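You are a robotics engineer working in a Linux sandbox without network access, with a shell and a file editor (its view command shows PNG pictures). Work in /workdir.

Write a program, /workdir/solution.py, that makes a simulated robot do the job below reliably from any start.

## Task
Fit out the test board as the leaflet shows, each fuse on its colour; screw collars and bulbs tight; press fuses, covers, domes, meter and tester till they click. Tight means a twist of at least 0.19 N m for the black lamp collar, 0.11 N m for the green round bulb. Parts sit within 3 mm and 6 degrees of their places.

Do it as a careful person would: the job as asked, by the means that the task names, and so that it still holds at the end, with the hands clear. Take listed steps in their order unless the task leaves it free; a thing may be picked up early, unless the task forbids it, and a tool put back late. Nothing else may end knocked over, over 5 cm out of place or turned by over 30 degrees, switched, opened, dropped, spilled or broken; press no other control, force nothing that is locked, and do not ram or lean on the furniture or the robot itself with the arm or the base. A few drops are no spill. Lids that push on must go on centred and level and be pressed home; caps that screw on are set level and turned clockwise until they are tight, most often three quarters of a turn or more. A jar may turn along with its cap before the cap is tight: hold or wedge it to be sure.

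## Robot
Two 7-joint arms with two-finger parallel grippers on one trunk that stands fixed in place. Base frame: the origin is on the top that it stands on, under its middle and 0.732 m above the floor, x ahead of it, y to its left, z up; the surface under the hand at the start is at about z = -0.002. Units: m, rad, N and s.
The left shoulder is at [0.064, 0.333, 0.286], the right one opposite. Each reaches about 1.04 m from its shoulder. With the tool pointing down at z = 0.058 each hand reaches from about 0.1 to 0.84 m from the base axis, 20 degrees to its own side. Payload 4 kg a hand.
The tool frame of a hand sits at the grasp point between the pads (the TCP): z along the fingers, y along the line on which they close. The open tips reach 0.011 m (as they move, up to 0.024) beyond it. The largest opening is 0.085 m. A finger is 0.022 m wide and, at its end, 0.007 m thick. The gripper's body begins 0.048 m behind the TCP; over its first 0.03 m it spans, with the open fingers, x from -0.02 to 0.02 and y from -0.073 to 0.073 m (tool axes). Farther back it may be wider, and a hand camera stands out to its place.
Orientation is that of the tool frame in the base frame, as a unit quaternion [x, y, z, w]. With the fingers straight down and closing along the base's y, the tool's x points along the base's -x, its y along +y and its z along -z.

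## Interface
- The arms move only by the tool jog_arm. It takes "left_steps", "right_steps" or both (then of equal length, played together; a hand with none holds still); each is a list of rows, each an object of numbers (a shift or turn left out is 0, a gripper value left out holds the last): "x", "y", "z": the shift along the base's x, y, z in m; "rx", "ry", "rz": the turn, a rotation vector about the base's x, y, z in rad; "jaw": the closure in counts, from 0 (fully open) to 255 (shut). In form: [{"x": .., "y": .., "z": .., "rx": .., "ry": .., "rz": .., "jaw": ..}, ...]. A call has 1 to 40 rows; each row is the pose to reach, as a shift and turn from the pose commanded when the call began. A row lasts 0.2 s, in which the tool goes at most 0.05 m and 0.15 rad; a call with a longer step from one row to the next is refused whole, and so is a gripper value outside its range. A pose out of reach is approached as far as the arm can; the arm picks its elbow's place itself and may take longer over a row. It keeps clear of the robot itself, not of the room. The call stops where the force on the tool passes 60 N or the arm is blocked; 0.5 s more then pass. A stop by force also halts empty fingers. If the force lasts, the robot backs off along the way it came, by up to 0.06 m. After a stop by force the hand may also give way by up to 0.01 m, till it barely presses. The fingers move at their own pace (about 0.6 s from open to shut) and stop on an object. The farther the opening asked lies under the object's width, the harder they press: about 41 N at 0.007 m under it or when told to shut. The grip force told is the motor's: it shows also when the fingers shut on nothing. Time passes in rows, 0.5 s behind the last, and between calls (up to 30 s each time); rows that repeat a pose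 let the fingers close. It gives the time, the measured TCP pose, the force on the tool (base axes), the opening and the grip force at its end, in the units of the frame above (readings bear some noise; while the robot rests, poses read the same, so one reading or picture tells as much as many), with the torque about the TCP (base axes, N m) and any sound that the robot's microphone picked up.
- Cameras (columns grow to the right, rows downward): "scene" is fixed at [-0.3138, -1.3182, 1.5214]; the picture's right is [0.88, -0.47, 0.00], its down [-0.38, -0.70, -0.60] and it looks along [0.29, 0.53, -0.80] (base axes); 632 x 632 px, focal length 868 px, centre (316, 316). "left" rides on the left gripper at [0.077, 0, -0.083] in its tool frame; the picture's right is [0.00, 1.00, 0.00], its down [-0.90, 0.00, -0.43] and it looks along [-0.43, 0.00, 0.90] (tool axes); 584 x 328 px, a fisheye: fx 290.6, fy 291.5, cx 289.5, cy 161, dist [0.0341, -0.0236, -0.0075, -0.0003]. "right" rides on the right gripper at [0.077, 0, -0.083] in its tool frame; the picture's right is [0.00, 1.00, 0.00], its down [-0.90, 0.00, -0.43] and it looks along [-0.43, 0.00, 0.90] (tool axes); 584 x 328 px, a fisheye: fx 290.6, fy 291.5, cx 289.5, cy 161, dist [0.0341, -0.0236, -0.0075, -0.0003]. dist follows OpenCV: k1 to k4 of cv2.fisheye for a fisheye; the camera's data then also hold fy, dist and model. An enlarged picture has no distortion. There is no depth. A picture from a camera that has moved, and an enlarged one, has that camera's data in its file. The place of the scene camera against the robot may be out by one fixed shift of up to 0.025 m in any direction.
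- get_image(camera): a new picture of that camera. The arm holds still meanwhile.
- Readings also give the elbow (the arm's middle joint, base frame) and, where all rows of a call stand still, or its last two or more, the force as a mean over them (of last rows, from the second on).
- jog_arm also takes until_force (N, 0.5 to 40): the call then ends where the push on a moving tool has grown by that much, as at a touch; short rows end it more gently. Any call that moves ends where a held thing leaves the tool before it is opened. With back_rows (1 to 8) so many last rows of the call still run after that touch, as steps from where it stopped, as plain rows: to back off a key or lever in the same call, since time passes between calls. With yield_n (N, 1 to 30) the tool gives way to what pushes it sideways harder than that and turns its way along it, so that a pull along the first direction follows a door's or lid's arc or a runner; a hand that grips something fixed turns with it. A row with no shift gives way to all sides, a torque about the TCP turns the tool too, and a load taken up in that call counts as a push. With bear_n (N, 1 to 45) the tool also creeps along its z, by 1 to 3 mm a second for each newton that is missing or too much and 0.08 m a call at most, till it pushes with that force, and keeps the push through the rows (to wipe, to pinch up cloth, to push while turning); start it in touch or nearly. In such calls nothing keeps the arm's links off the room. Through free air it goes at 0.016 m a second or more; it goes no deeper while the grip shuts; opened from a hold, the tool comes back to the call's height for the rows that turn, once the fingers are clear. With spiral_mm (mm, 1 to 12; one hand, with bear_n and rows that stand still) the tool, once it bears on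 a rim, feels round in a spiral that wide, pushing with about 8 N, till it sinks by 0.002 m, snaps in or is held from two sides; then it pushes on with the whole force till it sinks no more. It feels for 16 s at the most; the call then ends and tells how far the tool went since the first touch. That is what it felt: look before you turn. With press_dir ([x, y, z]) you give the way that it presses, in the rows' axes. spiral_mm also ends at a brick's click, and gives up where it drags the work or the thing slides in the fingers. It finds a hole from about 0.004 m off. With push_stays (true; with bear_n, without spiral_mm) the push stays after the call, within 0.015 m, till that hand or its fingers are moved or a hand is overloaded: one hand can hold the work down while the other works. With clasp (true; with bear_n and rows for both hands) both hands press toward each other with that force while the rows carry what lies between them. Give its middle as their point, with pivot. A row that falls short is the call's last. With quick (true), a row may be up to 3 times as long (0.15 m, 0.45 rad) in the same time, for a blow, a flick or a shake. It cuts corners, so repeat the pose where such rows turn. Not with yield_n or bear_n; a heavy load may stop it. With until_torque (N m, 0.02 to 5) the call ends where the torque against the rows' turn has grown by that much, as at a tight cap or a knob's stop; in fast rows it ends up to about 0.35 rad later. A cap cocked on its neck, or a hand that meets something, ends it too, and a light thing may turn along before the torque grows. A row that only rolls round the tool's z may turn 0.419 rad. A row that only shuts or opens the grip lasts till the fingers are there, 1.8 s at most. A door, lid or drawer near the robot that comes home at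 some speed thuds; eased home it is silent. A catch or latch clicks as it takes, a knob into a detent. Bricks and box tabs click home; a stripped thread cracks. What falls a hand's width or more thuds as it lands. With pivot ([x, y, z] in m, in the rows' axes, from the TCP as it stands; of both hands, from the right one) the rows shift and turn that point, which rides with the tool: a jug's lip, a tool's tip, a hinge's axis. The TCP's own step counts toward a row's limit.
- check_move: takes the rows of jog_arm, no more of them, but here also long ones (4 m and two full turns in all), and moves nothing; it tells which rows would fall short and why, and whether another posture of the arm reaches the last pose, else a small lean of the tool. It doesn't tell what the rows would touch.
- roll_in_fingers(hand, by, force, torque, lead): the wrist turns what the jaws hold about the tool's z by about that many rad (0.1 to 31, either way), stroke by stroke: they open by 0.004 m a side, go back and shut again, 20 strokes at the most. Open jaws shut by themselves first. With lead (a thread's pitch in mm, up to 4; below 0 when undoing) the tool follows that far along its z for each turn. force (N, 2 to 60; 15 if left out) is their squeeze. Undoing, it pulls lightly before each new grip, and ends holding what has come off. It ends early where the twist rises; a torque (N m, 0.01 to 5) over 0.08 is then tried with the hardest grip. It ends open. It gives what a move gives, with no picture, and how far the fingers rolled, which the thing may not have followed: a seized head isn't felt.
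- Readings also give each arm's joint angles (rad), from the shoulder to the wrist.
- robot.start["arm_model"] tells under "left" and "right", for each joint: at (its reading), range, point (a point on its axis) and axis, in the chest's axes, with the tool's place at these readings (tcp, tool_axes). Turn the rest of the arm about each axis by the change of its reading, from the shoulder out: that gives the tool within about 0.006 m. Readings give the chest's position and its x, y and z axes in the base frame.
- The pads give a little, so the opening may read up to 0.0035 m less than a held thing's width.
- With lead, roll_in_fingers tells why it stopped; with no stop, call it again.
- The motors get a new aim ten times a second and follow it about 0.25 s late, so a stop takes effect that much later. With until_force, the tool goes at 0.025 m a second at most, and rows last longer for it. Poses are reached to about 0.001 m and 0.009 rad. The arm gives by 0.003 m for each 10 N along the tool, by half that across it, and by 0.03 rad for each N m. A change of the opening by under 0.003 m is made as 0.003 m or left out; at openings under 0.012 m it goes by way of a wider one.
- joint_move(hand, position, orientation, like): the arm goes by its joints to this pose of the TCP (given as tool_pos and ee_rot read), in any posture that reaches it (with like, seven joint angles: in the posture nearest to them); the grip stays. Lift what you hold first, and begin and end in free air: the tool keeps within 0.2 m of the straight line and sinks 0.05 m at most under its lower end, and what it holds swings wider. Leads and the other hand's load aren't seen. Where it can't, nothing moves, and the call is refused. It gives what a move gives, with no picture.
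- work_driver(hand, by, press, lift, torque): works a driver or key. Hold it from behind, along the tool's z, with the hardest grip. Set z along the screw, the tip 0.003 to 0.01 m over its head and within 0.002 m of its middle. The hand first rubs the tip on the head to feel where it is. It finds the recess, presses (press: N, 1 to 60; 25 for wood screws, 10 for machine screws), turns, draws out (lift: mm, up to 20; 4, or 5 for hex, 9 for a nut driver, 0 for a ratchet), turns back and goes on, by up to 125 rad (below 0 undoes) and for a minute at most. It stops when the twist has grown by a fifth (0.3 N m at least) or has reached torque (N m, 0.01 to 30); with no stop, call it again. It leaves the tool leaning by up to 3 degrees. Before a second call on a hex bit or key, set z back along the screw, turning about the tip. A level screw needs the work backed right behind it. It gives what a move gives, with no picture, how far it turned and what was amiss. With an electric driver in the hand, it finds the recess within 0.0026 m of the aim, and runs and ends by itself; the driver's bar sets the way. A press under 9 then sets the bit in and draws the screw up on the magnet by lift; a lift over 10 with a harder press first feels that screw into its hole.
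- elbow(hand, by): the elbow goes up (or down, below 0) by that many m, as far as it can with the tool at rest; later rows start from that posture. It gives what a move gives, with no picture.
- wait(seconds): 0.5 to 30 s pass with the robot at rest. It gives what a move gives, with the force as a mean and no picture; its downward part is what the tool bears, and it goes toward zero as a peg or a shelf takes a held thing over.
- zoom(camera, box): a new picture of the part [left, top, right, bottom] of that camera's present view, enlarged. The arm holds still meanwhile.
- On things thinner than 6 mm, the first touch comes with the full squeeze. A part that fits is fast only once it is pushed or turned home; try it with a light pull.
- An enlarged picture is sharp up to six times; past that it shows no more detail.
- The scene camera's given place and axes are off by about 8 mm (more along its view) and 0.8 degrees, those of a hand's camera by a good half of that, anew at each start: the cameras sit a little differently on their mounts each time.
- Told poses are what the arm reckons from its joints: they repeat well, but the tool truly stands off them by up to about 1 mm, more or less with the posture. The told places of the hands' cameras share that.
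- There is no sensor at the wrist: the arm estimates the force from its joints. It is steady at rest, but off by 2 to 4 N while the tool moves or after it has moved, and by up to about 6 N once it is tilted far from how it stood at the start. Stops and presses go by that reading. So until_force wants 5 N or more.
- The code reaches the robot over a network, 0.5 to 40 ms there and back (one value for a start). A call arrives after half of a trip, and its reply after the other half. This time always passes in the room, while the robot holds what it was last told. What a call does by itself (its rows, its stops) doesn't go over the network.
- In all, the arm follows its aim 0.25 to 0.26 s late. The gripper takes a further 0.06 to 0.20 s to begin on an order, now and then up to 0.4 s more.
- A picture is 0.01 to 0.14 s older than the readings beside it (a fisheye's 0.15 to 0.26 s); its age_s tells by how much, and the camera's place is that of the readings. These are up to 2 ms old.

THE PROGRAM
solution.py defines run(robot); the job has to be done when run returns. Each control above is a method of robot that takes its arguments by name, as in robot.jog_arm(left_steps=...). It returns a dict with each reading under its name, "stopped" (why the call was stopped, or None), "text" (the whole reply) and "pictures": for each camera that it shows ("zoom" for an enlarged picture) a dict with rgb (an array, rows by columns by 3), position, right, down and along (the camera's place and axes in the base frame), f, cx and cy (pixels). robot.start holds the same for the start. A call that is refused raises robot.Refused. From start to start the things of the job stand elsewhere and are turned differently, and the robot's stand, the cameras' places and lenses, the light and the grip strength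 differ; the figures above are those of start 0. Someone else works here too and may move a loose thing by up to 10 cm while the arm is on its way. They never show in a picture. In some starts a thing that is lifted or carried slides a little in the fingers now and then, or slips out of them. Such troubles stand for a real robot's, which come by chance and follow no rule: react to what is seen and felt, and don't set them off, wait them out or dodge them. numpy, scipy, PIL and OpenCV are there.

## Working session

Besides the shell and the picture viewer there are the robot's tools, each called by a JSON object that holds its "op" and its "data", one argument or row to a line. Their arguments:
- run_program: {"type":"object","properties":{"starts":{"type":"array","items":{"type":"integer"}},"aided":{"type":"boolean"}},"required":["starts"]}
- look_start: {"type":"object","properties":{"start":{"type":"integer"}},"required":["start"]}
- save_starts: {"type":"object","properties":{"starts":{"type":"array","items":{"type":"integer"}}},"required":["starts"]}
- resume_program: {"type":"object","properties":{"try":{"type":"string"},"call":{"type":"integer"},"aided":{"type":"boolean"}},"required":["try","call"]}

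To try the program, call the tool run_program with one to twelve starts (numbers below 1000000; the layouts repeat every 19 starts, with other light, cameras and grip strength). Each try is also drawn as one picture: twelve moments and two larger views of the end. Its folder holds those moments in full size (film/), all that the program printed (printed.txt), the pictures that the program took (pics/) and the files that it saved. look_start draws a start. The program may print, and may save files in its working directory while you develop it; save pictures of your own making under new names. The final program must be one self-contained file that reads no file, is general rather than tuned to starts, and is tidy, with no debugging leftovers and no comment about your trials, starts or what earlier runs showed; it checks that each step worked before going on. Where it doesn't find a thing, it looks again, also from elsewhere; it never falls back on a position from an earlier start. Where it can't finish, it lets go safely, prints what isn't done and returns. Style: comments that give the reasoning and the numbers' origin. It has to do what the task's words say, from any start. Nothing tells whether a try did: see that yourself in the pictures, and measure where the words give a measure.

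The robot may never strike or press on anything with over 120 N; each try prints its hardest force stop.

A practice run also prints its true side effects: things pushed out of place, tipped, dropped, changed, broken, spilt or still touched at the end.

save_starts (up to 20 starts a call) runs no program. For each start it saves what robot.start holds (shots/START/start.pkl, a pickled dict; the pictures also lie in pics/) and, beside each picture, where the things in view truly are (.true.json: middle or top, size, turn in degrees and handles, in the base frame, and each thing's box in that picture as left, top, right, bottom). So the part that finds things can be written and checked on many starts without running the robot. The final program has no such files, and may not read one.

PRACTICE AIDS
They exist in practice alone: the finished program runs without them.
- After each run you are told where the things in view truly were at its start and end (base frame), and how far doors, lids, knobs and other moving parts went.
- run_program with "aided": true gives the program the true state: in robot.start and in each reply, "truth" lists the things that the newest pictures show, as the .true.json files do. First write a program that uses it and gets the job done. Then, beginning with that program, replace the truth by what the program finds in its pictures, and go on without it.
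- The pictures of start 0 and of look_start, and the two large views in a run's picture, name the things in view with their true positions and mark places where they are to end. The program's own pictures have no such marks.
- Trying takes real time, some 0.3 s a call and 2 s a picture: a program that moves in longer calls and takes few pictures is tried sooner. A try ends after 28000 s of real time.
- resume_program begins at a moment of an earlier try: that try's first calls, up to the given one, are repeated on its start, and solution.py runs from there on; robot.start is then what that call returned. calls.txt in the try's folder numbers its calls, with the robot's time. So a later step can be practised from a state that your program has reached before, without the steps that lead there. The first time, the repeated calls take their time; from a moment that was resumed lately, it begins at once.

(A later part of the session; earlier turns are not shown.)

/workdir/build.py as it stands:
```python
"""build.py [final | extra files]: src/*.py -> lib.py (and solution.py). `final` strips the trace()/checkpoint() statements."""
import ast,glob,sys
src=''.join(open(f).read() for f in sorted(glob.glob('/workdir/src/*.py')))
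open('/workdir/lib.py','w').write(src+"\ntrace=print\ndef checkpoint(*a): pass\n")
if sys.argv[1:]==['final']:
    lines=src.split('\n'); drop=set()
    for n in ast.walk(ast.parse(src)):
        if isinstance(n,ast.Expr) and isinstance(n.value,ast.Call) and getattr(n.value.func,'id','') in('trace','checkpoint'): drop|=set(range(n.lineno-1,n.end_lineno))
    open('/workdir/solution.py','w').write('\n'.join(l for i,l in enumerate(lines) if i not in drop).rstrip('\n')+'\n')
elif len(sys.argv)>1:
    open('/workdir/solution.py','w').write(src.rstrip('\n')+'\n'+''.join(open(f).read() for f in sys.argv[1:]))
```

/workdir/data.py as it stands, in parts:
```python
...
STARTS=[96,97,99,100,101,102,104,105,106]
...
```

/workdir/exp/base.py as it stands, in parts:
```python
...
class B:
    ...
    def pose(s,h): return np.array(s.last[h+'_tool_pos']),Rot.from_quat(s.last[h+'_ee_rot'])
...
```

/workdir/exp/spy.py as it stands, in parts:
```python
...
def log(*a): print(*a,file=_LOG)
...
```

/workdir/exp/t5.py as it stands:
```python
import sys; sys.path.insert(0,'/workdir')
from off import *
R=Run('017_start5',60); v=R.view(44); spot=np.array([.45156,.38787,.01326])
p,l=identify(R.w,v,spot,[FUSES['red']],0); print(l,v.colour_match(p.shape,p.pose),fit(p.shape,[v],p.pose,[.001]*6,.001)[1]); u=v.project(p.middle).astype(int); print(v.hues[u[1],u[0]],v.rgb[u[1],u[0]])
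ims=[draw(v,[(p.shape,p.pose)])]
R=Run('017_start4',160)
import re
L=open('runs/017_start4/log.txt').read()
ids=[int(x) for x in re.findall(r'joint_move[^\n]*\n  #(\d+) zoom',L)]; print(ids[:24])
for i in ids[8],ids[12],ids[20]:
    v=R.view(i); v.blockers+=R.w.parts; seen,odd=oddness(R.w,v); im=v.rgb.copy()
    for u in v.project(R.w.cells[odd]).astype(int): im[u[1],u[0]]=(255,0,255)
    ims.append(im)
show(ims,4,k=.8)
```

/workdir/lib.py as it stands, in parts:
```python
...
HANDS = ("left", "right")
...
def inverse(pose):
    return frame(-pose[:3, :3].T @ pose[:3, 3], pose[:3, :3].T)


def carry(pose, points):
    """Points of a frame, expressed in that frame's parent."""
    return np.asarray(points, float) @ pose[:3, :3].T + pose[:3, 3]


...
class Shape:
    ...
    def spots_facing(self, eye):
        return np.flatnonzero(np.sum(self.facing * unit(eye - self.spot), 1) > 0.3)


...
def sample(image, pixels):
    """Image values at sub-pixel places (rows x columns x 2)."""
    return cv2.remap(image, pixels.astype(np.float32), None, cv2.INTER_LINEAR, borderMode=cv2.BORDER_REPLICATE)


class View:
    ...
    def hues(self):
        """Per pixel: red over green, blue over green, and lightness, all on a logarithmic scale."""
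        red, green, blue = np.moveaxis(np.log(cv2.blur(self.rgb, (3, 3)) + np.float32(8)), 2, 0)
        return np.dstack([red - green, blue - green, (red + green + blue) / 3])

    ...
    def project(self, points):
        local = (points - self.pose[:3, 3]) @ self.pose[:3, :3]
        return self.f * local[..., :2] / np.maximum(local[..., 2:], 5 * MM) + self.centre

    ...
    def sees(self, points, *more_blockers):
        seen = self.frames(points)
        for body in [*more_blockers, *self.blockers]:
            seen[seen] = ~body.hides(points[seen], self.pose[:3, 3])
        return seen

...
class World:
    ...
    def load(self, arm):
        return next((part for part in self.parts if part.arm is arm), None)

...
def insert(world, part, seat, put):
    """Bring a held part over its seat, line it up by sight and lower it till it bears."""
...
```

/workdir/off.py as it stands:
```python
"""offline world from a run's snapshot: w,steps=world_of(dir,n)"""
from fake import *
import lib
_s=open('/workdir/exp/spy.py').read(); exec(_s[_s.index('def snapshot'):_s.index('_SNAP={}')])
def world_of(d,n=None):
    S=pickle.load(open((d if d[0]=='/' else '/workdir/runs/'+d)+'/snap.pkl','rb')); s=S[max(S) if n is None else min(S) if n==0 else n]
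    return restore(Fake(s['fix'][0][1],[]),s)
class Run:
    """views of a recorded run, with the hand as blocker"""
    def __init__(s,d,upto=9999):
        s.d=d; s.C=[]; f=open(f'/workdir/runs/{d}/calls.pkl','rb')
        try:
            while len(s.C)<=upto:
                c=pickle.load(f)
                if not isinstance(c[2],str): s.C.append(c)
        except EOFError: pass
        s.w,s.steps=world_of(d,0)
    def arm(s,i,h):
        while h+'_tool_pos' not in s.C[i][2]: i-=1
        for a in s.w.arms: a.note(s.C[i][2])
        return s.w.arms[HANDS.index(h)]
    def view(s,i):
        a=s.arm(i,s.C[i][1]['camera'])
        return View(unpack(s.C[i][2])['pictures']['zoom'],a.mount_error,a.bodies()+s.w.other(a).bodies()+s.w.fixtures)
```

```bash
cd /workdir && sed -i 's/^import lib$/import lib\nfrom replay import unpack/' off.py && cat dev.py data.py fake.py exp/fake1.py lay.py && ls runs/017_start4 runs/017_start4/film | head -40; python3 brief.py 017_start4
```

```text
import pickle,os,sys,time
os.system('python3 /workdir/build.py')
from lib import *
np.set_printoptions(precision=2,suppress=True,linewidth=220)
def draw(view,items,k=1,im=None,col=(255,0,255)):
    im=cv2.resize(view.rgb,None,fx=k,fy=k,interpolation=cv2.INTER_CUBIC) if im is None else im
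    for shape,pose in items:
        i,p,n=view.edge_samples(shape,pose)
        for u in np.rint((p+.5)*k-.5).astype(int):
            if 0<=u[1]<im.shape[0] and 0<=u[0]<im.shape[1]: im[u[1],u[0]]=col
    return im
def show(ims,n,name='/workdir/view/a.png',k=1):
    ims=list(ims); ims+=[ims[0]*0]*(-len(ims)%n)
    im=np.vstack([np.hstack(ims[i:i+n]) for i in range(0,len(ims),n)])
    if k!=1: im=cv2.resize(im,None,fx=k,fy=k,interpolation=cv2.INTER_AREA)
    cv2.imwrite(name,im[...,::-1])
def toolpose(p): return frame(p['tp'],Rotation.from_quat(p['tq']).as_matrix())
def fitgeo(shape,obs,reach=1.0,ids=None):
    """per solid: how its six limits (x0 x1 y0 y1 z0 z1) should move. obs: (view,pose)"""
    D={}
    for v,pose in obs:
        i,pix,nrm=v.edge_samples(shape,pose,most=99999)
        if len(i)<3: continue
        X=shape.edge[i]; sc=v.scale_at(carry(pose,X.mean(0)))
        J=np.array([np.sum((v.project(carry(pose,X+1e-5*a))-pix)*nrm,1) for a in np.eye(3)]).T/(1e-5*sc)
        pl,st=v.edge_peaks(pix,nrm,1.5*reach*MM*sc); pl=pl/sc/MM
        for s in np.unique(shape.solid[i]):
            m=shape.solid[i]==s; c=shape.corners[s]; u=(X[m]-c.min(0))/np.ptp(c,axis=0)
            D.setdefault(s,[]).append((np.stack([J[m]*(1-u),J[m]*u],2).reshape(-1,6),pl[m],st[m]))
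    for s in sorted(D):
        if ids is not None and s not in ids: continue
        A,pl,st=[np.vstack(x) for x in zip(*D[s])]; d=np.zeros(6)
        for b in np.geomspace(reach,.15,40):
            pull=st*np.exp(-.5*((pl-(A@d)[:,None])/b)**2); t=pull.sum(1)+1e-9; w=t/(t+.3)
            d=np.linalg.solve((A.T*w)@A+.05*np.eye(6),(A.T*w)@((pull*pl).sum(1)/t))
        c=shape.corners[s]/MM; L=np.c_[c.min(0),c.max(0)]+d.reshape(3,2)
        print('%2d mid %7.2f %7.2f size %7.2f %7.2f z %6.2f %6.2f'%(s,*L.mean(1)[:2],*np.diff(L)[:2,0],*L[2]),'d',d,'n',len(A),'sup %.2f'%np.mean(t>.3))
"""offline data: calibrated survey views with true parts"""
from dev import *
from lay import truth
import re
NAMES={'fuse cover':COVER,'tumbler':SWITCH,'dome':DOME,'meter':METER,'tester':TESTER,'holder':HOLDER,'collar':COLLAR,'blue cart':FUSES['blue'],'red cart':FUSES['red'],'yellow cart':FUSES['yellow']}
def true_part(t,bench):
    k=[k for n,k in NAMES.items() if n in t['name']][0]
    Q=frame(t['centre'])@turn(z=(t['yaw']+90)*DEG)@turn(y=-t['tilt']*DEG)@frame(-(k.shape.low+k.shape.high)/2)
    Q[2,3]+=bench-carry(Q,k.shape.outline)[:,2].min(); return Part(k,Q)
STAND=Body(stand_shape(),np.eye(4))
def mkview(p,m=np.eye(4)):
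    o='left' if p['hand']=='right' else 'right'
    v=View(p,m,[Body(hand_shape(85),toolpose(p)),STAND,Body(hand_shape(85),arm_frames(o,np.array(p['qs'][o]))[2])]+links('left',np.array(p['qs']['left']))+links('right',np.array(p['qs']['right']))); v.p=p; return v
STARTS=[96,97,99,100,101,102,104,105,106]
def load(s):
    cal=pickle.load(open('/workdir/exp/cal7.pkl','rb'))[s]
    return cal['board'],[mkview(p,cal[p['hand']]) for p in pickle.load(open(f'/workdir/runs/007_start{s}/shots.pkl','rb'))],[true_part(t,cal['board'][2,3]) for t in truth(s%19)]
if __name__=='__main__':
  out={}
  for s in STARTS:
    d=f'runs/007_start{s}'; S=pickle.load(open(d+'/shots.pkl','rb'))
    l=open(d+'/log.txt').readline(); n=[float(x) for x in re.findall(r'-?\d+\.?\d*',l)][2:]
    P0=shift(*n[:3])@turn(z=n[3]*DEG); out[s]={}
    for h in HANDS:
        V=[mkview(p) for p in S if p['hand']==h and p['tag']=='board']
        F=[search(BOARD,[v],P0,[.01]*3+[.02]*3,.008,.7) for v in V]; C=[inverse(v.told)@f[0] for v,f in zip(V,F)]; pad=[]; v=V[-1]; T=toolpose(v.p)
        def res(x):
            P=nudged(P0,x[6:12])
            r=[step_between(P,nudged(u.told,x[:6])@c)/np.r_[.0004,.0004,.0008,.003,.003,.001] for u,c in zip(V,C)]
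            r+=[step_between(T,nudged(v.told,x[:6])@p)[:3]/.0002 for p in pad]
            return np.concatenate(r+[P[2,:2]/.001,x[:6]/np.r_[[.005]*3,[.01]*3]])
        x0=least_squares(res,np.zeros(12),x_scale=.001).x
        v.pose=nudged(v.told,x0[:6]); v.blockers=[]; Tp,sp=search(PADS,[v],T,[.003]*6,.003,.75,CAMERA); pad.append(inverse(v.pose)@Tp)
        x=least_squares(res,x0,x_scale=.001).x; P=nudged(P0,x[6:])
        print(s,h[0],[round(f[1],2) for f in F],'pad %.2f'%sp,'mount',x[:6]*1e3,'d',(x0-x)[:3]*1e3,'board',P[:3,3]*1e3,'%.2f'%(heading(P)/DEG),'res %.1f'%abs(res(x)).max())
        out[s][h]=nudged(np.eye(4),x[:6]); out[s]['board']=frame(P[:3,3])@turn(z=heading(P))
  pickle.dump(out,open('exp/cal7.pkl','wb'))
"""A crude offline stand-in for the robot (kinematics + flat-shaded pictures), to shake out logic errors."""
from data import *
RGB=dict(wood=(150,115,80),white=(205,205,195),dark=(30,30,30),steel=(130,130,130),blue=(45,80,160),yellow=(190,160,40),red=(170,45,45),brass=(130,110,60),brown=(62,45,40),orange=(200,105,40),green=(45,140,70),any=(90,80,60))
_F={}
def faces(shape):
    if id(shape) not in _F:
        out=[]
        for k,c in enumerate(shape.corners):
            h=ConvexHull(c); d=np.abs(shape.spot@shape.hulls[k][:,:3].T+shape.hulls[k][:,3]); on=(shape.spot@shape.hulls[k][:,:3].T+shape.hulls[k][:,3]).max(1); L=list(shape.colours[np.abs(on)<1e-5])
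            out.append((c[h.simplices],h.equations[:,:3],np.array(RGB[max(set(L),key=L.count) if L else 'any'])*(1+.5*(k%3) if 'any' in L else 1)*(.5 if np.ptp(c[:,2])<.0008 and 'white' not in L and 'red' not in L else 1)))
        _F[id(shape)]=(shape,out)
    return _F[id(shape)][1]
def render(cam,f,c,bodies):
    im=np.empty((1168,1168,3),np.uint8); im[:]=(150,142,112); eye=cam[:3,3]
    for b in bodies:
        F=faces(b.shape)
        for tri,n,col in sorted(F,key=lambda s:carry(b.pose,s[0].reshape(-1,3))[:,2].max()):
            T=carry(b.pose,tri); N=n@b.pose[:3,:3].T; L=(T-eye)@cam[:3,:3]
            P=(f*L[...,:2]/np.maximum(L[...,2:],.005)+c)*2-.5
            ok=(np.sum(N*(eye-T[:,0]),1)>0)&(L[...,2].min(1)>.03)&(P.max(1).min(1)>0)&(P.min(1).max(1)<1168)
            for p,m in zip(P[ok],N[ok]): cv2.fillConvexPoly(im,np.clip(p*16,-1e7,1e7).astype(np.int32),(col*(.72+.28*m[2]+.08*m[0])).tolist(),shift=4)
    return cv2.resize(im,(584,584),interpolation=cv2.INTER_AREA)
class Fake:
    class Refused(Exception): pass
    def __init__(s,B,parts):
        s.B=B; s.parts=parts; s.t=0; s.fix=[Body(BOARD,B)]+[Body(Shape([(block(span(-ROW,28),span(y,20),(23,24.1)),c)]),B) for c,y in zip(FUSES,FUSE_Y)]+[Body(RACK,B@shift(.045,-.263)),Body(Shape([(block((0,5),span(y,100),(0,300)),'dark') for y in range(-750,1000,100)],20),B@shift(.435)),Body(LEAFLET,B@shift(.232,-.104))]
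        s.T={'left':frame((.376,0,.35))@pointing(0),'right':frame((.06,-.675,.357))@pointing(0)}; s.q={h:posture(h,s.T[h])[0] for h in HANDS}; s.w={h:.085 for h in HANDS}; s.held={}
        s.start=s.reply(); s.start['pictures']={h:dict(rgb=np.zeros((328,584,3),np.uint8),f=290.6,cx=289.5,cy=161) for h in HANDS}
    def reply(s,text='',stopped=None):
        r=dict(t=s.t,text=text,stopped=stopped,pictures={})
        for h in HANDS:
            r.update({h+'_tool_pos':s.T[h][:3,3].round(4).tolist(),h+'_ee_rot':Rotation.from_matrix(s.T[h][:3,:3]).as_quat().round(4).tolist(),h+'_joint angles':s.q[h].round(3).tolist(),h+'_ft_force':[0,0,0],h+'_ft_torque':[0,0,0],h+'_grip_width':s.w[h],h+'_grip_force':0})
        return r
    def put(s,h,T,q=None):
        q=posture(h,T,s.q[h])[0] if q is None else q
        if q is None: return
        s.T[h],s.q[h]=T,q
        if h in s.held: s.held[h][0].pose=T@s.held[h][1]
    def joint_move(s,hand,position,orientation,like):
        s.t+=1+2*np.abs(s.q[hand]-like).max(); s.put(hand,frame(position,Rotation.from_quat(orientation).as_matrix()),np.array(like)); return s.reply()
    def jaw(s,h,w):
        if w<s.w[h] and h not in s.held:
            for p in s.parts:
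                X=carry(inverse(s.T[h])@p.pose,p.shape.spot); X=X[(abs(X[:,0])<.011)&(abs(X[:,1])<s.w[h]/2)&(X[:,2]<.021)&(X[:,2]>-.015)]
                if len(X) and np.ptp(X[:,1])>w: s.held[h]=(p,inverse(s.T[h])@p.pose); s.w[h]=np.ptp(X[:,1])-.001; return
        if h in s.held and w>s.w[h]+.001: del s.held[h]
        if h not in s.held: s.w[h]=w
    def jog_arm(s,left_steps=None,right_steps=None,**o):
        h='left' if left_steps else 'right'; R=left_steps or right_steps; r=R[-1]; assert len(R)<=40
        A=np.diff([[0]*6]+[[r.get(k,0) for k in('x','y','z','rx','ry','rz')] for r in R],axis=0)
        assert np.linalg.norm(A[:,:3],axis=1).max()<=.05 and np.linalg.norm(A[:,3:],axis=1).max()<=.15
        T=turn(r['rx'],r['ry'],r['rz'])@s.T[h]; T[:3,3]=s.T[h][:3,3]+[r['x'],r['y'],r['z']]; s.put(h,T); s.t+=.5+.2*len(R)
        if 'jaw' in r: s.jaw(h,.085*(1-r['jaw']/255))
        return dict(s.reply(),heard='snap' if o.get('bear_n',0)>20 else None)
    def roll_in_fingers(s,hand,**o): s.jaw(hand,s.w[hand]+.008); return s.reply('','the twist at the wrist rose to the torque asked for')
    def get_image(s,camera): return dict(text='',pictures={})
    def zoom(s,camera,box):
        u=(np.array([(box[i],box[j]) for i in(0,2) for j in(1,3)])-(289.5,161))/290.6; th=np.linalg.norm(u,axis=1,keepdims=True)+1e-9; u*=np.tan(th)/th
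        f=584/np.ptp(u,axis=0).max(); c=292-f*(u.max(0)+u.min(0))/2; cam=s.T[camera]@CAMERA
        bodies=s.fix+sorted(s.parts,key=lambda p:carry(p.pose,p.shape.outline)[:,2].min()+1e-3*p.shape.high[0]/.01)+[STAND,Body(hand_shape(round(s.w[camera]/MM)) if s.w[camera]<.084 else PADS,s.T[camera])]
        return dict(text='',pictures=dict(zoom=dict(rgb=render(cam,f,c,bodies),position=cam[:3,3],right=cam[:3,0],down=cam[:3,1],along=cam[:3,2],f=f,cx=c[0],cy=c[1])))
import sys,os; sys.path.insert(0,'/workdir'); os.makedirs('/tmp/w',exist_ok=True); os.system('cd /workdir; python3 build.py exp/spy.py'); os.chdir('/tmp/w')
from fake import *
import solution
B=shift(.336,-.145,-.006)@turn(z=14*DEG)
P=[true_part(t,-.006) for t in truth(4)]+[Part(BULB,shift(.203,-.267,-.006)@turn(z=-2.6)@BULB.rests[0]),Part(BULB,shift(.706,-.465,-.006)@turn(z=2.3)@BULB.rests[0])]
F=Fake(B,P); solution.run(F)
print(*[step_between(B,p.pose)[:3].round(4)*1e3 for p in P])
import json,pickle,numpy as np,cv2
def truth(s):
    th={}
    for c in ['scene','left','right']:
        for t in json.load(open(f'/workdir/shots/{s}/pics/000_{c}.true.json'))['things']:
            th[(t['name'],tuple(t['centre']))]=t
    return list(th.values())
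if __name__=='__main__':
  for s in list(range(19)):
    T=truth(s); P=np.array([t['centre'][:2] for t in T])
    dr=np.hypot(*(P-[.06,-.33]).T); dl=np.hypot(*(P-[.06,.33]).T); dm=np.minimum(dr,dl); dp=np.hypot(*(P-[0,0]).T)
    D=np.hypot(*(P[:,None]-P[None]).transpose(2,0,1))+np.eye(len(P))
    sh=lambda t:t['name'].split()[-1]
    print(s,'z',T[0]['foot_top_z'][0],'near',[(sh(T[i]),round(float(dm[i]),3)) for i in np.where(dm<.17)[0]],'far',[(sh(T[i]),round(float(dm[i]),3)) for i in np.where(dm>.62)[0]],'pole',[(sh(T[i]),P[i].tolist()) for i in np.where(dp<.15)[0]],'minD %.3f'%D.min(),'x %.2f %.2f y %.2f %.2f'%(P[:,0].min(),P[:,0].max(),P[:,1].min(),P[:,1].max()),[(sh(t),t['tilt']) for t in T if t['tilt'] not in (0,9)])
runs/017_start4:
calls.pkl
calls.txt
film
film.png
log.txt
pics
printed.txt
snap.pkl
solution.py

runs/017_start4/film:
00_0s.png
01_42s.png
02_85s.png
03_123s.png
04_181s.png
05_250s.png
06_389s.png
07_538s.png
08_705s.png
09_880s.png
10_1039s.png
11_1200s.png
017_start4: H +col9 +bul76. +cov0 +cov99 +dom81 +cov91. +swi8 +swi83. +fus75 +fus75.... H +met95 +tes88 +col88 +bul91. +dom68. +hol75 +hol79.................. H...... H........................... H......... H............. H......... +fus81.........
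#108 red fuse L 0 0.09 0.26 to [-52. 150.] s90 s90 h90 b93 h90 b95 z6.69 <snap@22> b92 i91
#127 yellow fuse L 0 0.64 0.39 to [-52. 92.] s90 s90 h87 b93 h89 b95 z7.26 <snap@22> b92 i90
#146 blue fuse R 0 1.12 0.3 to [-52. 34.]...... s91 s89 h85 b92 h87 b93 z7.32 <snap@22> b91 i90
#173 fuse cover R 0 0.14 0.17 to [-52. 34.] s99 s96 h88 b93 h92 b92 z-0.1 !SETBACK the fuse cover did not click
#193 fuse cover R 0 0 0.16 to [-52. 92.] h91 b91 h92 b90 z1.53 <snap@22> b92 i95
#203 fuse cover R 0 1.05 0.11 to [-52. 34.]...... s80 s81 h82 b89 h93 b86 z-0.47 !SETBACK the fuse cover did not click
#225 fuse cover R 0 0 0.13 to [-52. 150.] h84 b77 h94 b77 z15.53 h95 b80 z1.16 <snap@22> b83 i92
#238 fuse cover L 18 4.04 1.44 to [-52. 34.]... s100 s100 h93 b91 h95 b89 z0.28 <snap@22> b89 i84
#266 switch L 0 0.09 0.59 to [-52. -52.]...... s83 s84 h85 b83 h92 b80 z1.16 b83 i79
#285 switch L 0 0.07 0.78 to [ -52. -138.]... s84 s87 h88 b80 h90 b84 z0.34 b82 i74
#307 switch dome L 0 0.01 0.31 to [-52. -52.] s84 s88 h86 b82 h88 b78 z1.33 <snap@34> b82 i93
#330 switch dome R 0 0.71 0.48 to [ -52. -138.] s87 s91 h88 b80 h87 b79 z2. <snap@34> b78 i91
#353 meter R 0 0.46 0.24 to [ 52. 135.] s90 s91 h100 b90 h97 b87 z15.51 h93 b86 z1.41 <snap@34> b89 i99
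#376 tester L -27 2.31 1.49 to [52. 50.]......... s87 s90 h99 b79 h89 b75 z10.95 h89 b76 z5.59 <snap@22> b78 i91
#406 lamp holder R 0 0.71 0.14 to [ 52. -52.]... s80 s84 h80 b87 h83 b79 z-0.72 b86 i82
#428 lamp holder R 0 0.1 0.15 to [ 52. -138.]... s80 s85 h78 b80 h84 b77 z2.54 h81 b76 z-0.64 b77 i81
#449 lamp collar R 0 0.13 0.01 to [ 52. -52.]... s90 s87 h88 b84 h86 b80 z-0.36 roll12.008 roll0.192T b80 i82
#468 lamp collar R 0 0.01 0.01 to [ 52. -138.] s92 s89 h90 b79 h86 b77 z0.38 roll12.008 roll0.192T b71 i83
#486 bulb L -76 1.35 0.12 to None... s91 s91 h82
#508 bulb L 54 1.33 2.84 to [ 52. -52.]... s85 s90 h96 b70 h96 b71 z2.99 b82 b80 roll8.936T b79 i98
#538 bulb R 76 2.59 0.06 to None.................. s91 s90 h96
#566 bulb L 36 2.9 2.27 to [ 52. -138.]............ s69 s96 h90 b85 h93 b79 z3.27 b81 b78 roll8.779T b75 i97 !cpu 127.51325326700001
```

```bash
cd /workdir && time python3 exp/t5.py
```

```text
0.4114040464162827 [0.26] 0.7449628114700317
[ 1.13 -0.42  4.24] [161  46  27]
[4, 7, 9, 11, 18, 20, 22, 24, 26, 31, 51, 66, 71, 87, 94, 101, 111, 119, 130, 138, 155, 165, 176, 184]
real	0m1.408s
user	0m2.072s
sys	0m0.172s
```

View /workdir/view/a.png

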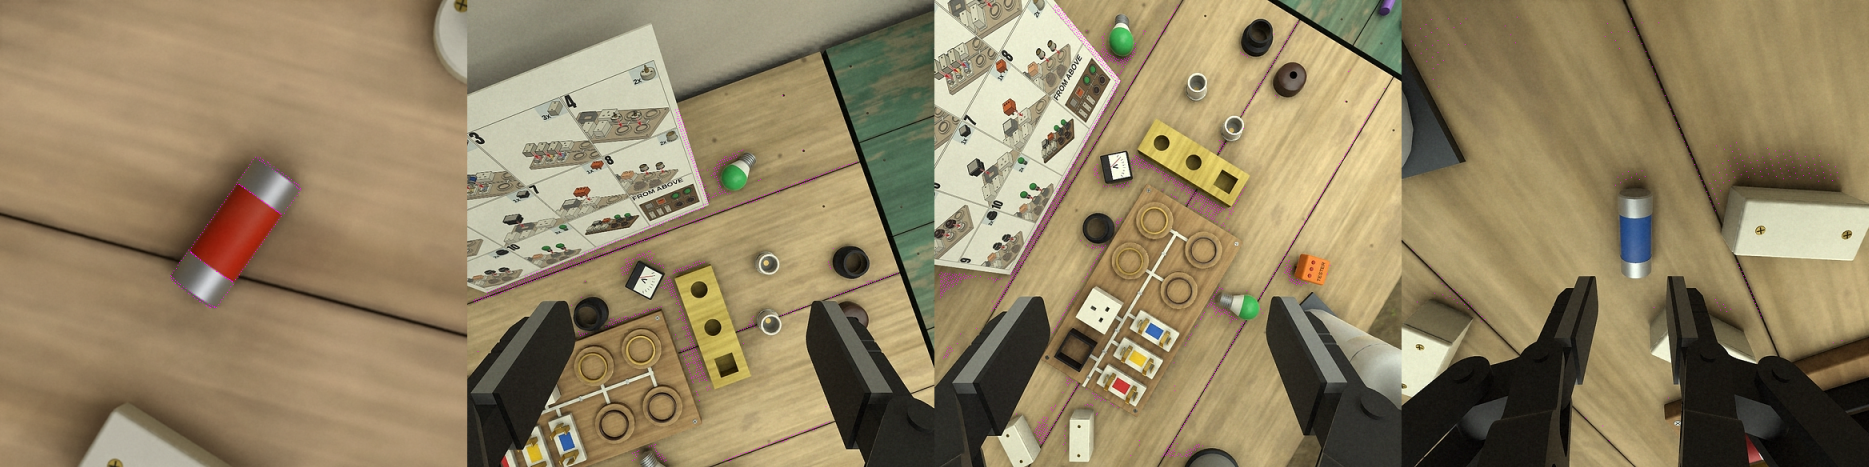

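View /workdir/runs/017_start4/film.png

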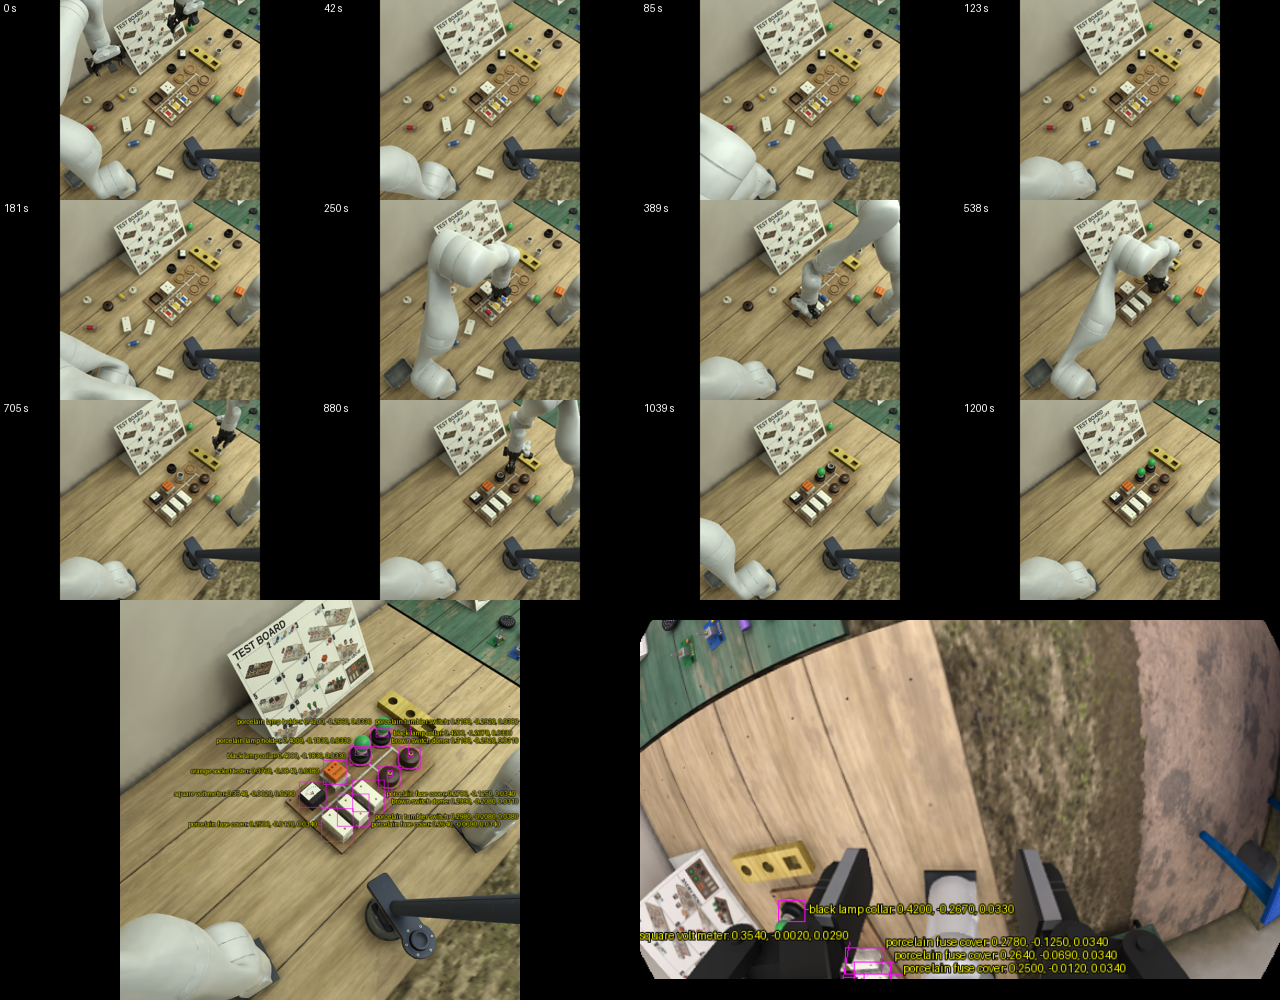

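```bash
cd /workdir && ls shots | tr '\n' ' '; cat > exp/col2.py <<'E'
import sys,json,glob; sys.path.insert(0,'/workdir')
from dev import *
D={}
for f in glob.glob('shots/*/pics/000_*.true.json'):
    im=cv2.imread(f.replace('.true.json','.png'))[...,::-1]
    S=pickle.load(open(f.split('/pics')[0]+'/start.pkl','rb')); cam=f.split('000_')[1].split('.')[0]
    im=np.array(S['pictures'][cam]['rgb'])
    r,g,b=np.moveaxis(np.log(im+np.float32(8)),2,0); H=np.dstack([r-g,b-g,(r+g+b)/3])
    for t in json.load(open(f))['things']:
        n=[k for k in('red cart','blue cart','yellow cart','tester') if k in t['name']]
        if not n: continue
        l,u,rr,d=[int(x) for x in t['box']]; h=H[max(u,0):d+1,max(l,0):rr+1].reshape(-1,3)
        if len(h)<100: continue
        big=H[max(u-15,0):d+15,max(l-15,0):rr+15].reshape(-1,3); w=np.median(big,0)
        dist=np.linalg.norm((h-w)[:,:2],axis=1); m=np.median(h[dist>=np.percentile(dist,88 if n[0]!='tester' else 60)],0)
        if np.linalg.norm((m-w)[:2])>.25: D.setdefault(n[0],[]).append(np.r_[m,(m-w)]); D.setdefault('wood',[]).append(np.r_[w,0,0,0])
for k,v in D.items():
    v=np.array(v); print(k,len(v)); print(np.percentile(v,[0,5,50,95,100],axis=0).T[[0,1,3,4]].round(2).tolist())
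E
python3 exp/col2.py
```

```text
0 1 10 11 12 13 14 15 16 17 18 19 2 20 21 3 38 39 4 5 6 7 8 9 Traceback (most recent call last):
  File "/workdir/exp/col2.py", line 12, in <module>
    l,u,rr,d=[int(x) for x in t['box']]; h=H[max(u,0):d+1,max(l,0):rr+1].reshape(-1,3)
                              ~^^^^^^^
KeyError: 'box'
```

```bash
cd /workdir && python3 -c "
import json;print(json.load(open('shots/4/pics/000_scene.true.json'))['things'][0])"; sed -i "s/t\['box'\]/[v for k,v in t.items() if 'box' in k][0]/" exp/col2.py; python3 exp/col2.py
```

```text
{'name': 'porcelain tumbler switch', 'centre': [0.544, 0.317, 0.014], 'size': [0.042, 0.042, 0.04], 'yaw': -158.0, 'tilt': 0, 'foot_top_z': [-0.006, 0.034], 'box': [72, 304, 100, 330]}Traceback (most recent call last):
  File "/workdir/exp/col2.py", line 12, in <module>
    l,u,rr,d=[int(x) for x in [v for k,v in t.items() if 'box' in k][0]]; h=H[max(u,0):d+1,max(l,0):rr+1].reshape(-1,3)
                              ~~~~~~~~~~~~~~~~~~~~~~~~~~~~~~~~~~~~~~^^^
IndexError: list index out of range
```

```bash
cd /workdir && sed -i "s/if not n: continue/if not n or 'box' not in t: continue/" exp/col2.py; python3 exp/col2.py
cat > exp/col3.py <<'E'
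import sys; sys.path.insert(0,'/workdir')
from data import *
for s in STARTS:
    B,V,P=load(s)
    for h in HANDS:
        o={}
        for v in V:
            if v.p['hand']!=h: continue
            for p in P:
                if p.kind.colour in('red','yellow','blue','orange'):
                    i=p.shape.spots_facing(carry(inverse(p.pose),v.pose[:3,3])); i=i[p.shape.colours[i]==p.kind.colour]; X=carry(p.pose,p.shape.spot[i])
                    if v.sees(X).mean()>.95: o.setdefault(p.kind.colour,[]).append(sample(v.hues,v.project(X[None]))[0])
            o.setdefault('wood',[]).append(v.hues[::20,::20].reshape(-1,3)); g=v.hues[(v.hues[...,0]<-.5)&(v.hues[...,1]<-.25)]; o.setdefault('green',[]).append(g)
        print(s,h[0],*['%s %s'%(k,np.median(np.vstack(o[k]),0)[:3 if k=='wood' else 2]) for k in sorted(o) if len(np.vstack(o[k]))])
E
python3 exp/col3.py
```

```text
yellow cart 48
[[0.03, 0.1, 0.17, 0.25, 0.32], [-1.86, -1.75, -1.26, -0.41, -0.09], [-0.09, -0.01, 0.06, 0.14, 0.21], [-1.78, -1.44, -0.99, -0.25, 0.37]]
wood 173
[[-0.01, 0.03, 0.12, 0.23, 0.27], [-0.48, -0.39, -0.24, -0.11, -0.01], [0.0, 0.0, 0.0, 0.0, 0.0], [0.0, 0.0, 0.0, 0.0, 0.0]]
blue cart 38
[[-0.58, -0.54, -0.41, 0.03, 0.2], [-0.34, -0.09, 0.57, 0.66, 0.77], [-0.79, -0.64, -0.53, -0.08, 0.14], [-0.23, 0.24, 0.77, 0.95, 1.02]]
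tester 43
[[-0.0, 0.02, 0.59, 0.72, 0.76], [-1.36, -1.12, -0.79, -0.16, 0.0], [-0.18, -0.09, 0.45, 0.58, 0.61], [-1.06, -0.92, -0.55, 0.22, 0.28]]
red cart 44
[[0.0, 0.88, 1.09, 1.3, 1.36], [-0.65, -0.49, -0.2, 0.01, 0.17], [-0.18, 0.76, 0.98, 1.19, 1.25], [-0.37, -0.27, 0.02, 0.27, 0.38]]
96 l blue [-0.43  0.41] green [-0.81 -0.73] red [1.08 0.06] wood [ 0.06 -0.3   4.92] yellow [ 0.21 -1.05]
96 r blue [-0.46  0.44] green [-0.77 -0.71] orange [ 0.55 -0.74] wood [ 0.09 -0.28  4.89] yellow [ 0.25 -1.21]
97 l blue [-0.34  0.57] green [-0.73 -0.49] orange [ 0.58 -0.68] red [ 0.95 -0.08] wood [ 0.1 -0.2  4.9]
97 r blue [-0.49  0.66] green [-0.8  -0.42] orange [ 0.51 -0.65] wood [ 0.03 -0.15  4.87] yellow [ 0.14 -1.08]
99 l blue [-0.28  0.44] green [-0.82 -0.55] orange [ 0.47 -0.9 ] red [ 1.08 -0.16] wood [ 0.12 -0.36  4.98] yellow [ 0.23 -1.12]
99 r green [-0.79 -0.51] orange [ 0.45 -0.79] wood [ 0.12 -0.31  4.97] yellow [ 0.24 -1.18]
100 l blue [-0.43  0.51] green [-0.91 -0.71] orange [ 0.56 -0.7 ] red [1.09 0.01] wood [ 0.11 -0.28  4.89] yellow [ 0.22 -1.32]
100 r blue [-0.46  0.54] green [-0.89 -0.66] orange [ 0.58 -0.81] red [1.2  0.03] wood [ 0.12 -0.27  5.  ] yellow [ 0.24 -1.52]
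101 l blue [-0.28  0.52] green [-0.9 -0.7] wood [ 0.09 -0.26  4.81] yellow [ 0.13 -1.11]
101 r blue [-0.29  0.56] green [-0.86 -0.71] orange [ 0.49 -0.66] red [ 0.9  -0.31] wood [ 0.12 -0.27  4.84]
102 l blue [-0.29  0.43] green [-0.75 -0.55] red [ 0.89 -0.2 ] wood [ 0.06 -0.34  4.71] yellow [ 0.16 -1.08]
102 r green [-0.79 -0.52] orange [ 0.42 -0.86] wood [ 0.02 -0.32  4.75] yellow [ 0.13 -1.18]
104 l blue [-0.34  0.39] green [-0.7  -0.63] red [ 1.05 -0.01] wood [ 0.12 -0.26  4.81] yellow [ 0.21 -0.94]
104 r green [-0.74 -0.56] orange [ 0.43 -0.49] red [0.99 0.02] wood [ 0.04 -0.21  4.8 ] yellow [ 0.16 -1.03]
105 l green [-0.68 -0.6 ] wood [ 0.11 -0.25  5.19] yellow [ 0.09 -0.87]
105 r blue [-0.29  0.44] green [-0.69 -0.64] orange [ 0.53 -0.37] red [ 0.86 -0.09] wood [ 0.12 -0.26  5.04] yellow [ 0.2  -0.91]
106 l blue [-0.02 -0.36] green [-0.89 -0.6 ] red [-0.02 -0.36] wood [-0.02 -0.36  4.78] yellow [-0.02 -0.35]
106 r blue [-0.01 -0.36] green [-0.9  -0.59] orange [-0.29 -0.09] wood [ 0.   -0.36  4.78] yellow [-0.01 -0.36]
```

```bash
cd /workdir && grep -n -B1 -A0 "lowered" runs/017_start4/log.txt | grep -B1 -E "15\.5|10\.95|2\.54" | cut -c1-260; grep inspect runs/017_start4/log.txt | cut -c1-90; grep roll_in runs/017_start4/log.txt | cut -c1-420; python3 - <<'E'
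import pickle,numpy as np
for s in range(19):
    S=pickle.load(open(f'/workdir/shots/{s}/start.pkl','rb')); print(s,*[np.round(S[h+k],2).tolist() for h in('left','right') for k in('_tool_pos',)],np.round(S['left_ee_rot'],1)[:2],np.round(S['right_ee_rot'],1)[:2],end=' | ')
E
```

```text
465-  #230 389.5 jog_arm r {'until_force': 8.0, 'rows': 9, 'dz': -31.2} [248.8  -9.1  49.6] F [-0.3, -0.9, -0.5] Tz 0.07 w 76.0 41.1 stopped in row 5 (right hand): touch
466:  lowered [-0.46  1.35 15.53]
--
683-  #367 604.1 jog_arm r {'until_force': 8.0, 'rows': 8, 'dz': -26.0} [353.6  -0.7  71.3] F [-2.0, -0.2, -0.6] Tz -0.03 w 50.0 41.8 stopped in row 4 (right hand): touch
684:  lowered [-0.77  0.66 15.51]
--
737-  #398 653.8 jog_arm l {'until_force': 8.0, 'rows': 8, 'dz': -27.1} [381.5 -82.3  72. ] F [0.9, -2.8, -5.3] Tz -0.22 w 46.0 41.7 stopped in row 5 (left hand): touch
738:  lowered [ 0.03  0.01 10.95]
--
813-  #443 715.2 jog_arm r {'until_force': 8.0, 'rows': 5, 'dz': -11.8} [ 420.7 -265.6   55.6] F [-1.3, -0.9, -0.4] Tz 0.07 w 34.0 42.3 stopped in row 4 (right hand): touch
814:  lowered [-0.05  0.63  2.54]
  inspect 0.91 [-0.06  0.12 -0.03  0.56  0.05  0.28]
  inspect 0.9 [ 0.55  0.04  0.28  0.92 -0.9  -0.11]
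  inspect 0.9 [-0.86  0.05  0.63  0.44  3.    1.98]
  inspect 0.95 [ 0.1  -0.   -0.03  1.51  1.43 -1.8 ]
  inspect 0.92 [  0.2    0.62  -0.48 -22.47  -2.35   2.81]
  inspect 0.84 [-0.07 -0.38 -0.42 -9.77 -4.21 -2.66]
  inspect 0.79 [-0.31 -0.37  1.95 -7.97  2.47 -5.3 ]
  inspect 0.74 [-0.37 -0.78  1.79 -3.99  3.09 -4.58]
  inspect 0.93 [ 0.02  0.23  0.2   4.51 -1.05  0.1 ]
  inspect 0.91 [ 0.23  0.25  0.33  5.25 -7.07 -1.5 ]
  inspect 0.99 [-0.79  0.01  0.26 -0.73 -0.17  1.18]
  inspect 0.91 [ 0.76 -0.25  1.67 -3.04 10.78  1.78]
  inspect 0.82 [ 0.04 -0.42 -1.29  1.55  1.17 -0.05]
  inspect 0.81 [ 0.27  0.42 -0.95  0.3   0.5  -0.77]
  inspect 0.82 [ 0.11 -0.01 -3.64 -3.52  0.83 -2.82]
  inspect 0.83 [ 0.18  0.34 -3.03  0.73 -0.45 -2.38]
  inspect 0.98 [ -0.63  -0.99  -3.95 -14.16   6.37   1.18]
  inspect 0.97 [-0.31 -0.73 -3.47 -8.05 -1.71  3.29]
  #465 792.5 roll_in_fingers r {'by': 12, 'force': 20, 'torque': 0.28500000000000003, 'lead': 2} [ 399.  -181.9   58.6] F [0.9, -0.8, -0.7] Tz 0.09 w 64.0 0.0 fingers rolled: 12.008 | strokes: 5
  #466 805.0 roll_in_fingers r {'by': 12, 'force': 20, 'torque': 0.28500000000000003, 'lead': 2} [ 399.1 -182.    58.4] F [-0.1, -0.2, -0.1] Tz 0.07 w 63.6 0.1 fingers rolled: 0.192 | strokes: 2 | stopped: the twist at the wrist rose to the torque asked for
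  #483 879.5 roll_in_fingers r {'by': 12, 'force': 20, 'torque': 0.28500000000000003, 'lead': 2} [ 419.5 -265.8   58.5] F [0.1, -0.5, 0.4] Tz 0.04 w 64.8 0.1 fingers rolled: 12.008 | strokes: 5
  #484 892.4 roll_in_fingers r {'by': 12, 'force': 20, 'torque': 0.28500000000000003, 'lead': 2} [ 419.5 -265.7   58.4] F [-0.1, -0.4, -0.5] Tz 0.12 w 64.8 0.1 fingers rolled: 0.192 | strokes: 2 | stopped: the twist at the wrist rose to the torque asked for
  #536 1030.7 roll_in_fingers l {'by': 12, 'force': 20, 'torque': 0.165, 'lead': 2} [ 399.2 -183.1   86.4] F [0.6, -1.6, 0.6] Tz -0.06 w 65.2 0.0 fingers rolled: 8.936 | strokes: 5 | stopped: the twist at the wrist rose to the torque asked for
  #603 1187.8 roll_in_fingers l {'by': 12, 'force': 20, 'torque': 0.165, 'lead': 2} [ 420.2 -266.6   85.4] F [-1.2, -1.7, 0.6] Tz -0.02 w 65.6 0.1 fingers rolled: 8.779 | strokes: 5 | stopped: the twist at the wrist rose to the torque asked for
0 [0.38, -0.01, 0.35] [0.06, -0.68, 0.36] [0. 1.] [0. 1.] | 1 [0.48, 0.53, 0.25] [0.37, 0.06, 0.23] [0. 1.] [0. 1.] | 2 [0.4, 0.23, 0.32] [0.36, -0.1, 0.34] [0. 1.] [0. 1.] | 3 [0.46, -0.03, 0.36] [0.45, -0.5, 0.26] [-0.  1.] [0. 1.] | 4 [0.43, 0.16, 0.31] [0.49, -0.23, 0.28] [0. 1.] [-0.  1.] | 5 [0.48, 0.4, 0.25] [0.45, -0.1, 0.26] [-0.  1.] [0. 1.] | 6 [0.38, 0.02, 0.28] [0.41, -0.36, 0.29] [0. 1.] [0. 1.] | 7 [0.53, 0.54, 0.26] [0.38, -0.02, 0.36] [0. 1.] [0. 1.] | 8 [0.54, 0.06, 0.32] [0.43, -0.33, 0.27] [0. 1.] [0. 1.] | 9 [0.49, 0.24, 0.27] [0.43, -0.16, 0.27] [-0.  1.] [-0.  1.] | 10 [0.37, -0.04, 0.26] [0.43, -0.46, 0.35] [0. 1.] [0. 1.] | 11 [0.46, -0.04, 0.36] [0.19, -0.66, 0.32] [0. 1.] [0. 1.] | 12 [0.44, 0.14, 0.33] [0.37, -0.27, 0.35] [0. 1.] [0. 1.] | 13 [0.44, 0.32, 0.3] [0.37, -0.06, 0.31] [-0.  1.] [0. 1.] | 14 [0.49, 0.24, 0.29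] [0.43, -0.17, 0.28] [0. 1.] [0. 1.] | 15 [0.37, -0.05, 0.25] [0.5, -0.6, 0.27] [0. 1.] [0. 1.] | 16 [0.53, 0.45, 0.25] [0.37, -0.03, 0.28] [-0.  1.] [-0.  1.] | 17 [0.46, -0.0, 0.36] [0.42, -0.52, 0.32] [0. 1.] [0. 1.] | 18 [0.54, 0.03, 0.3] [0.24, -0.77, 0.27] [0. 1.] [0. 1.] | 
```

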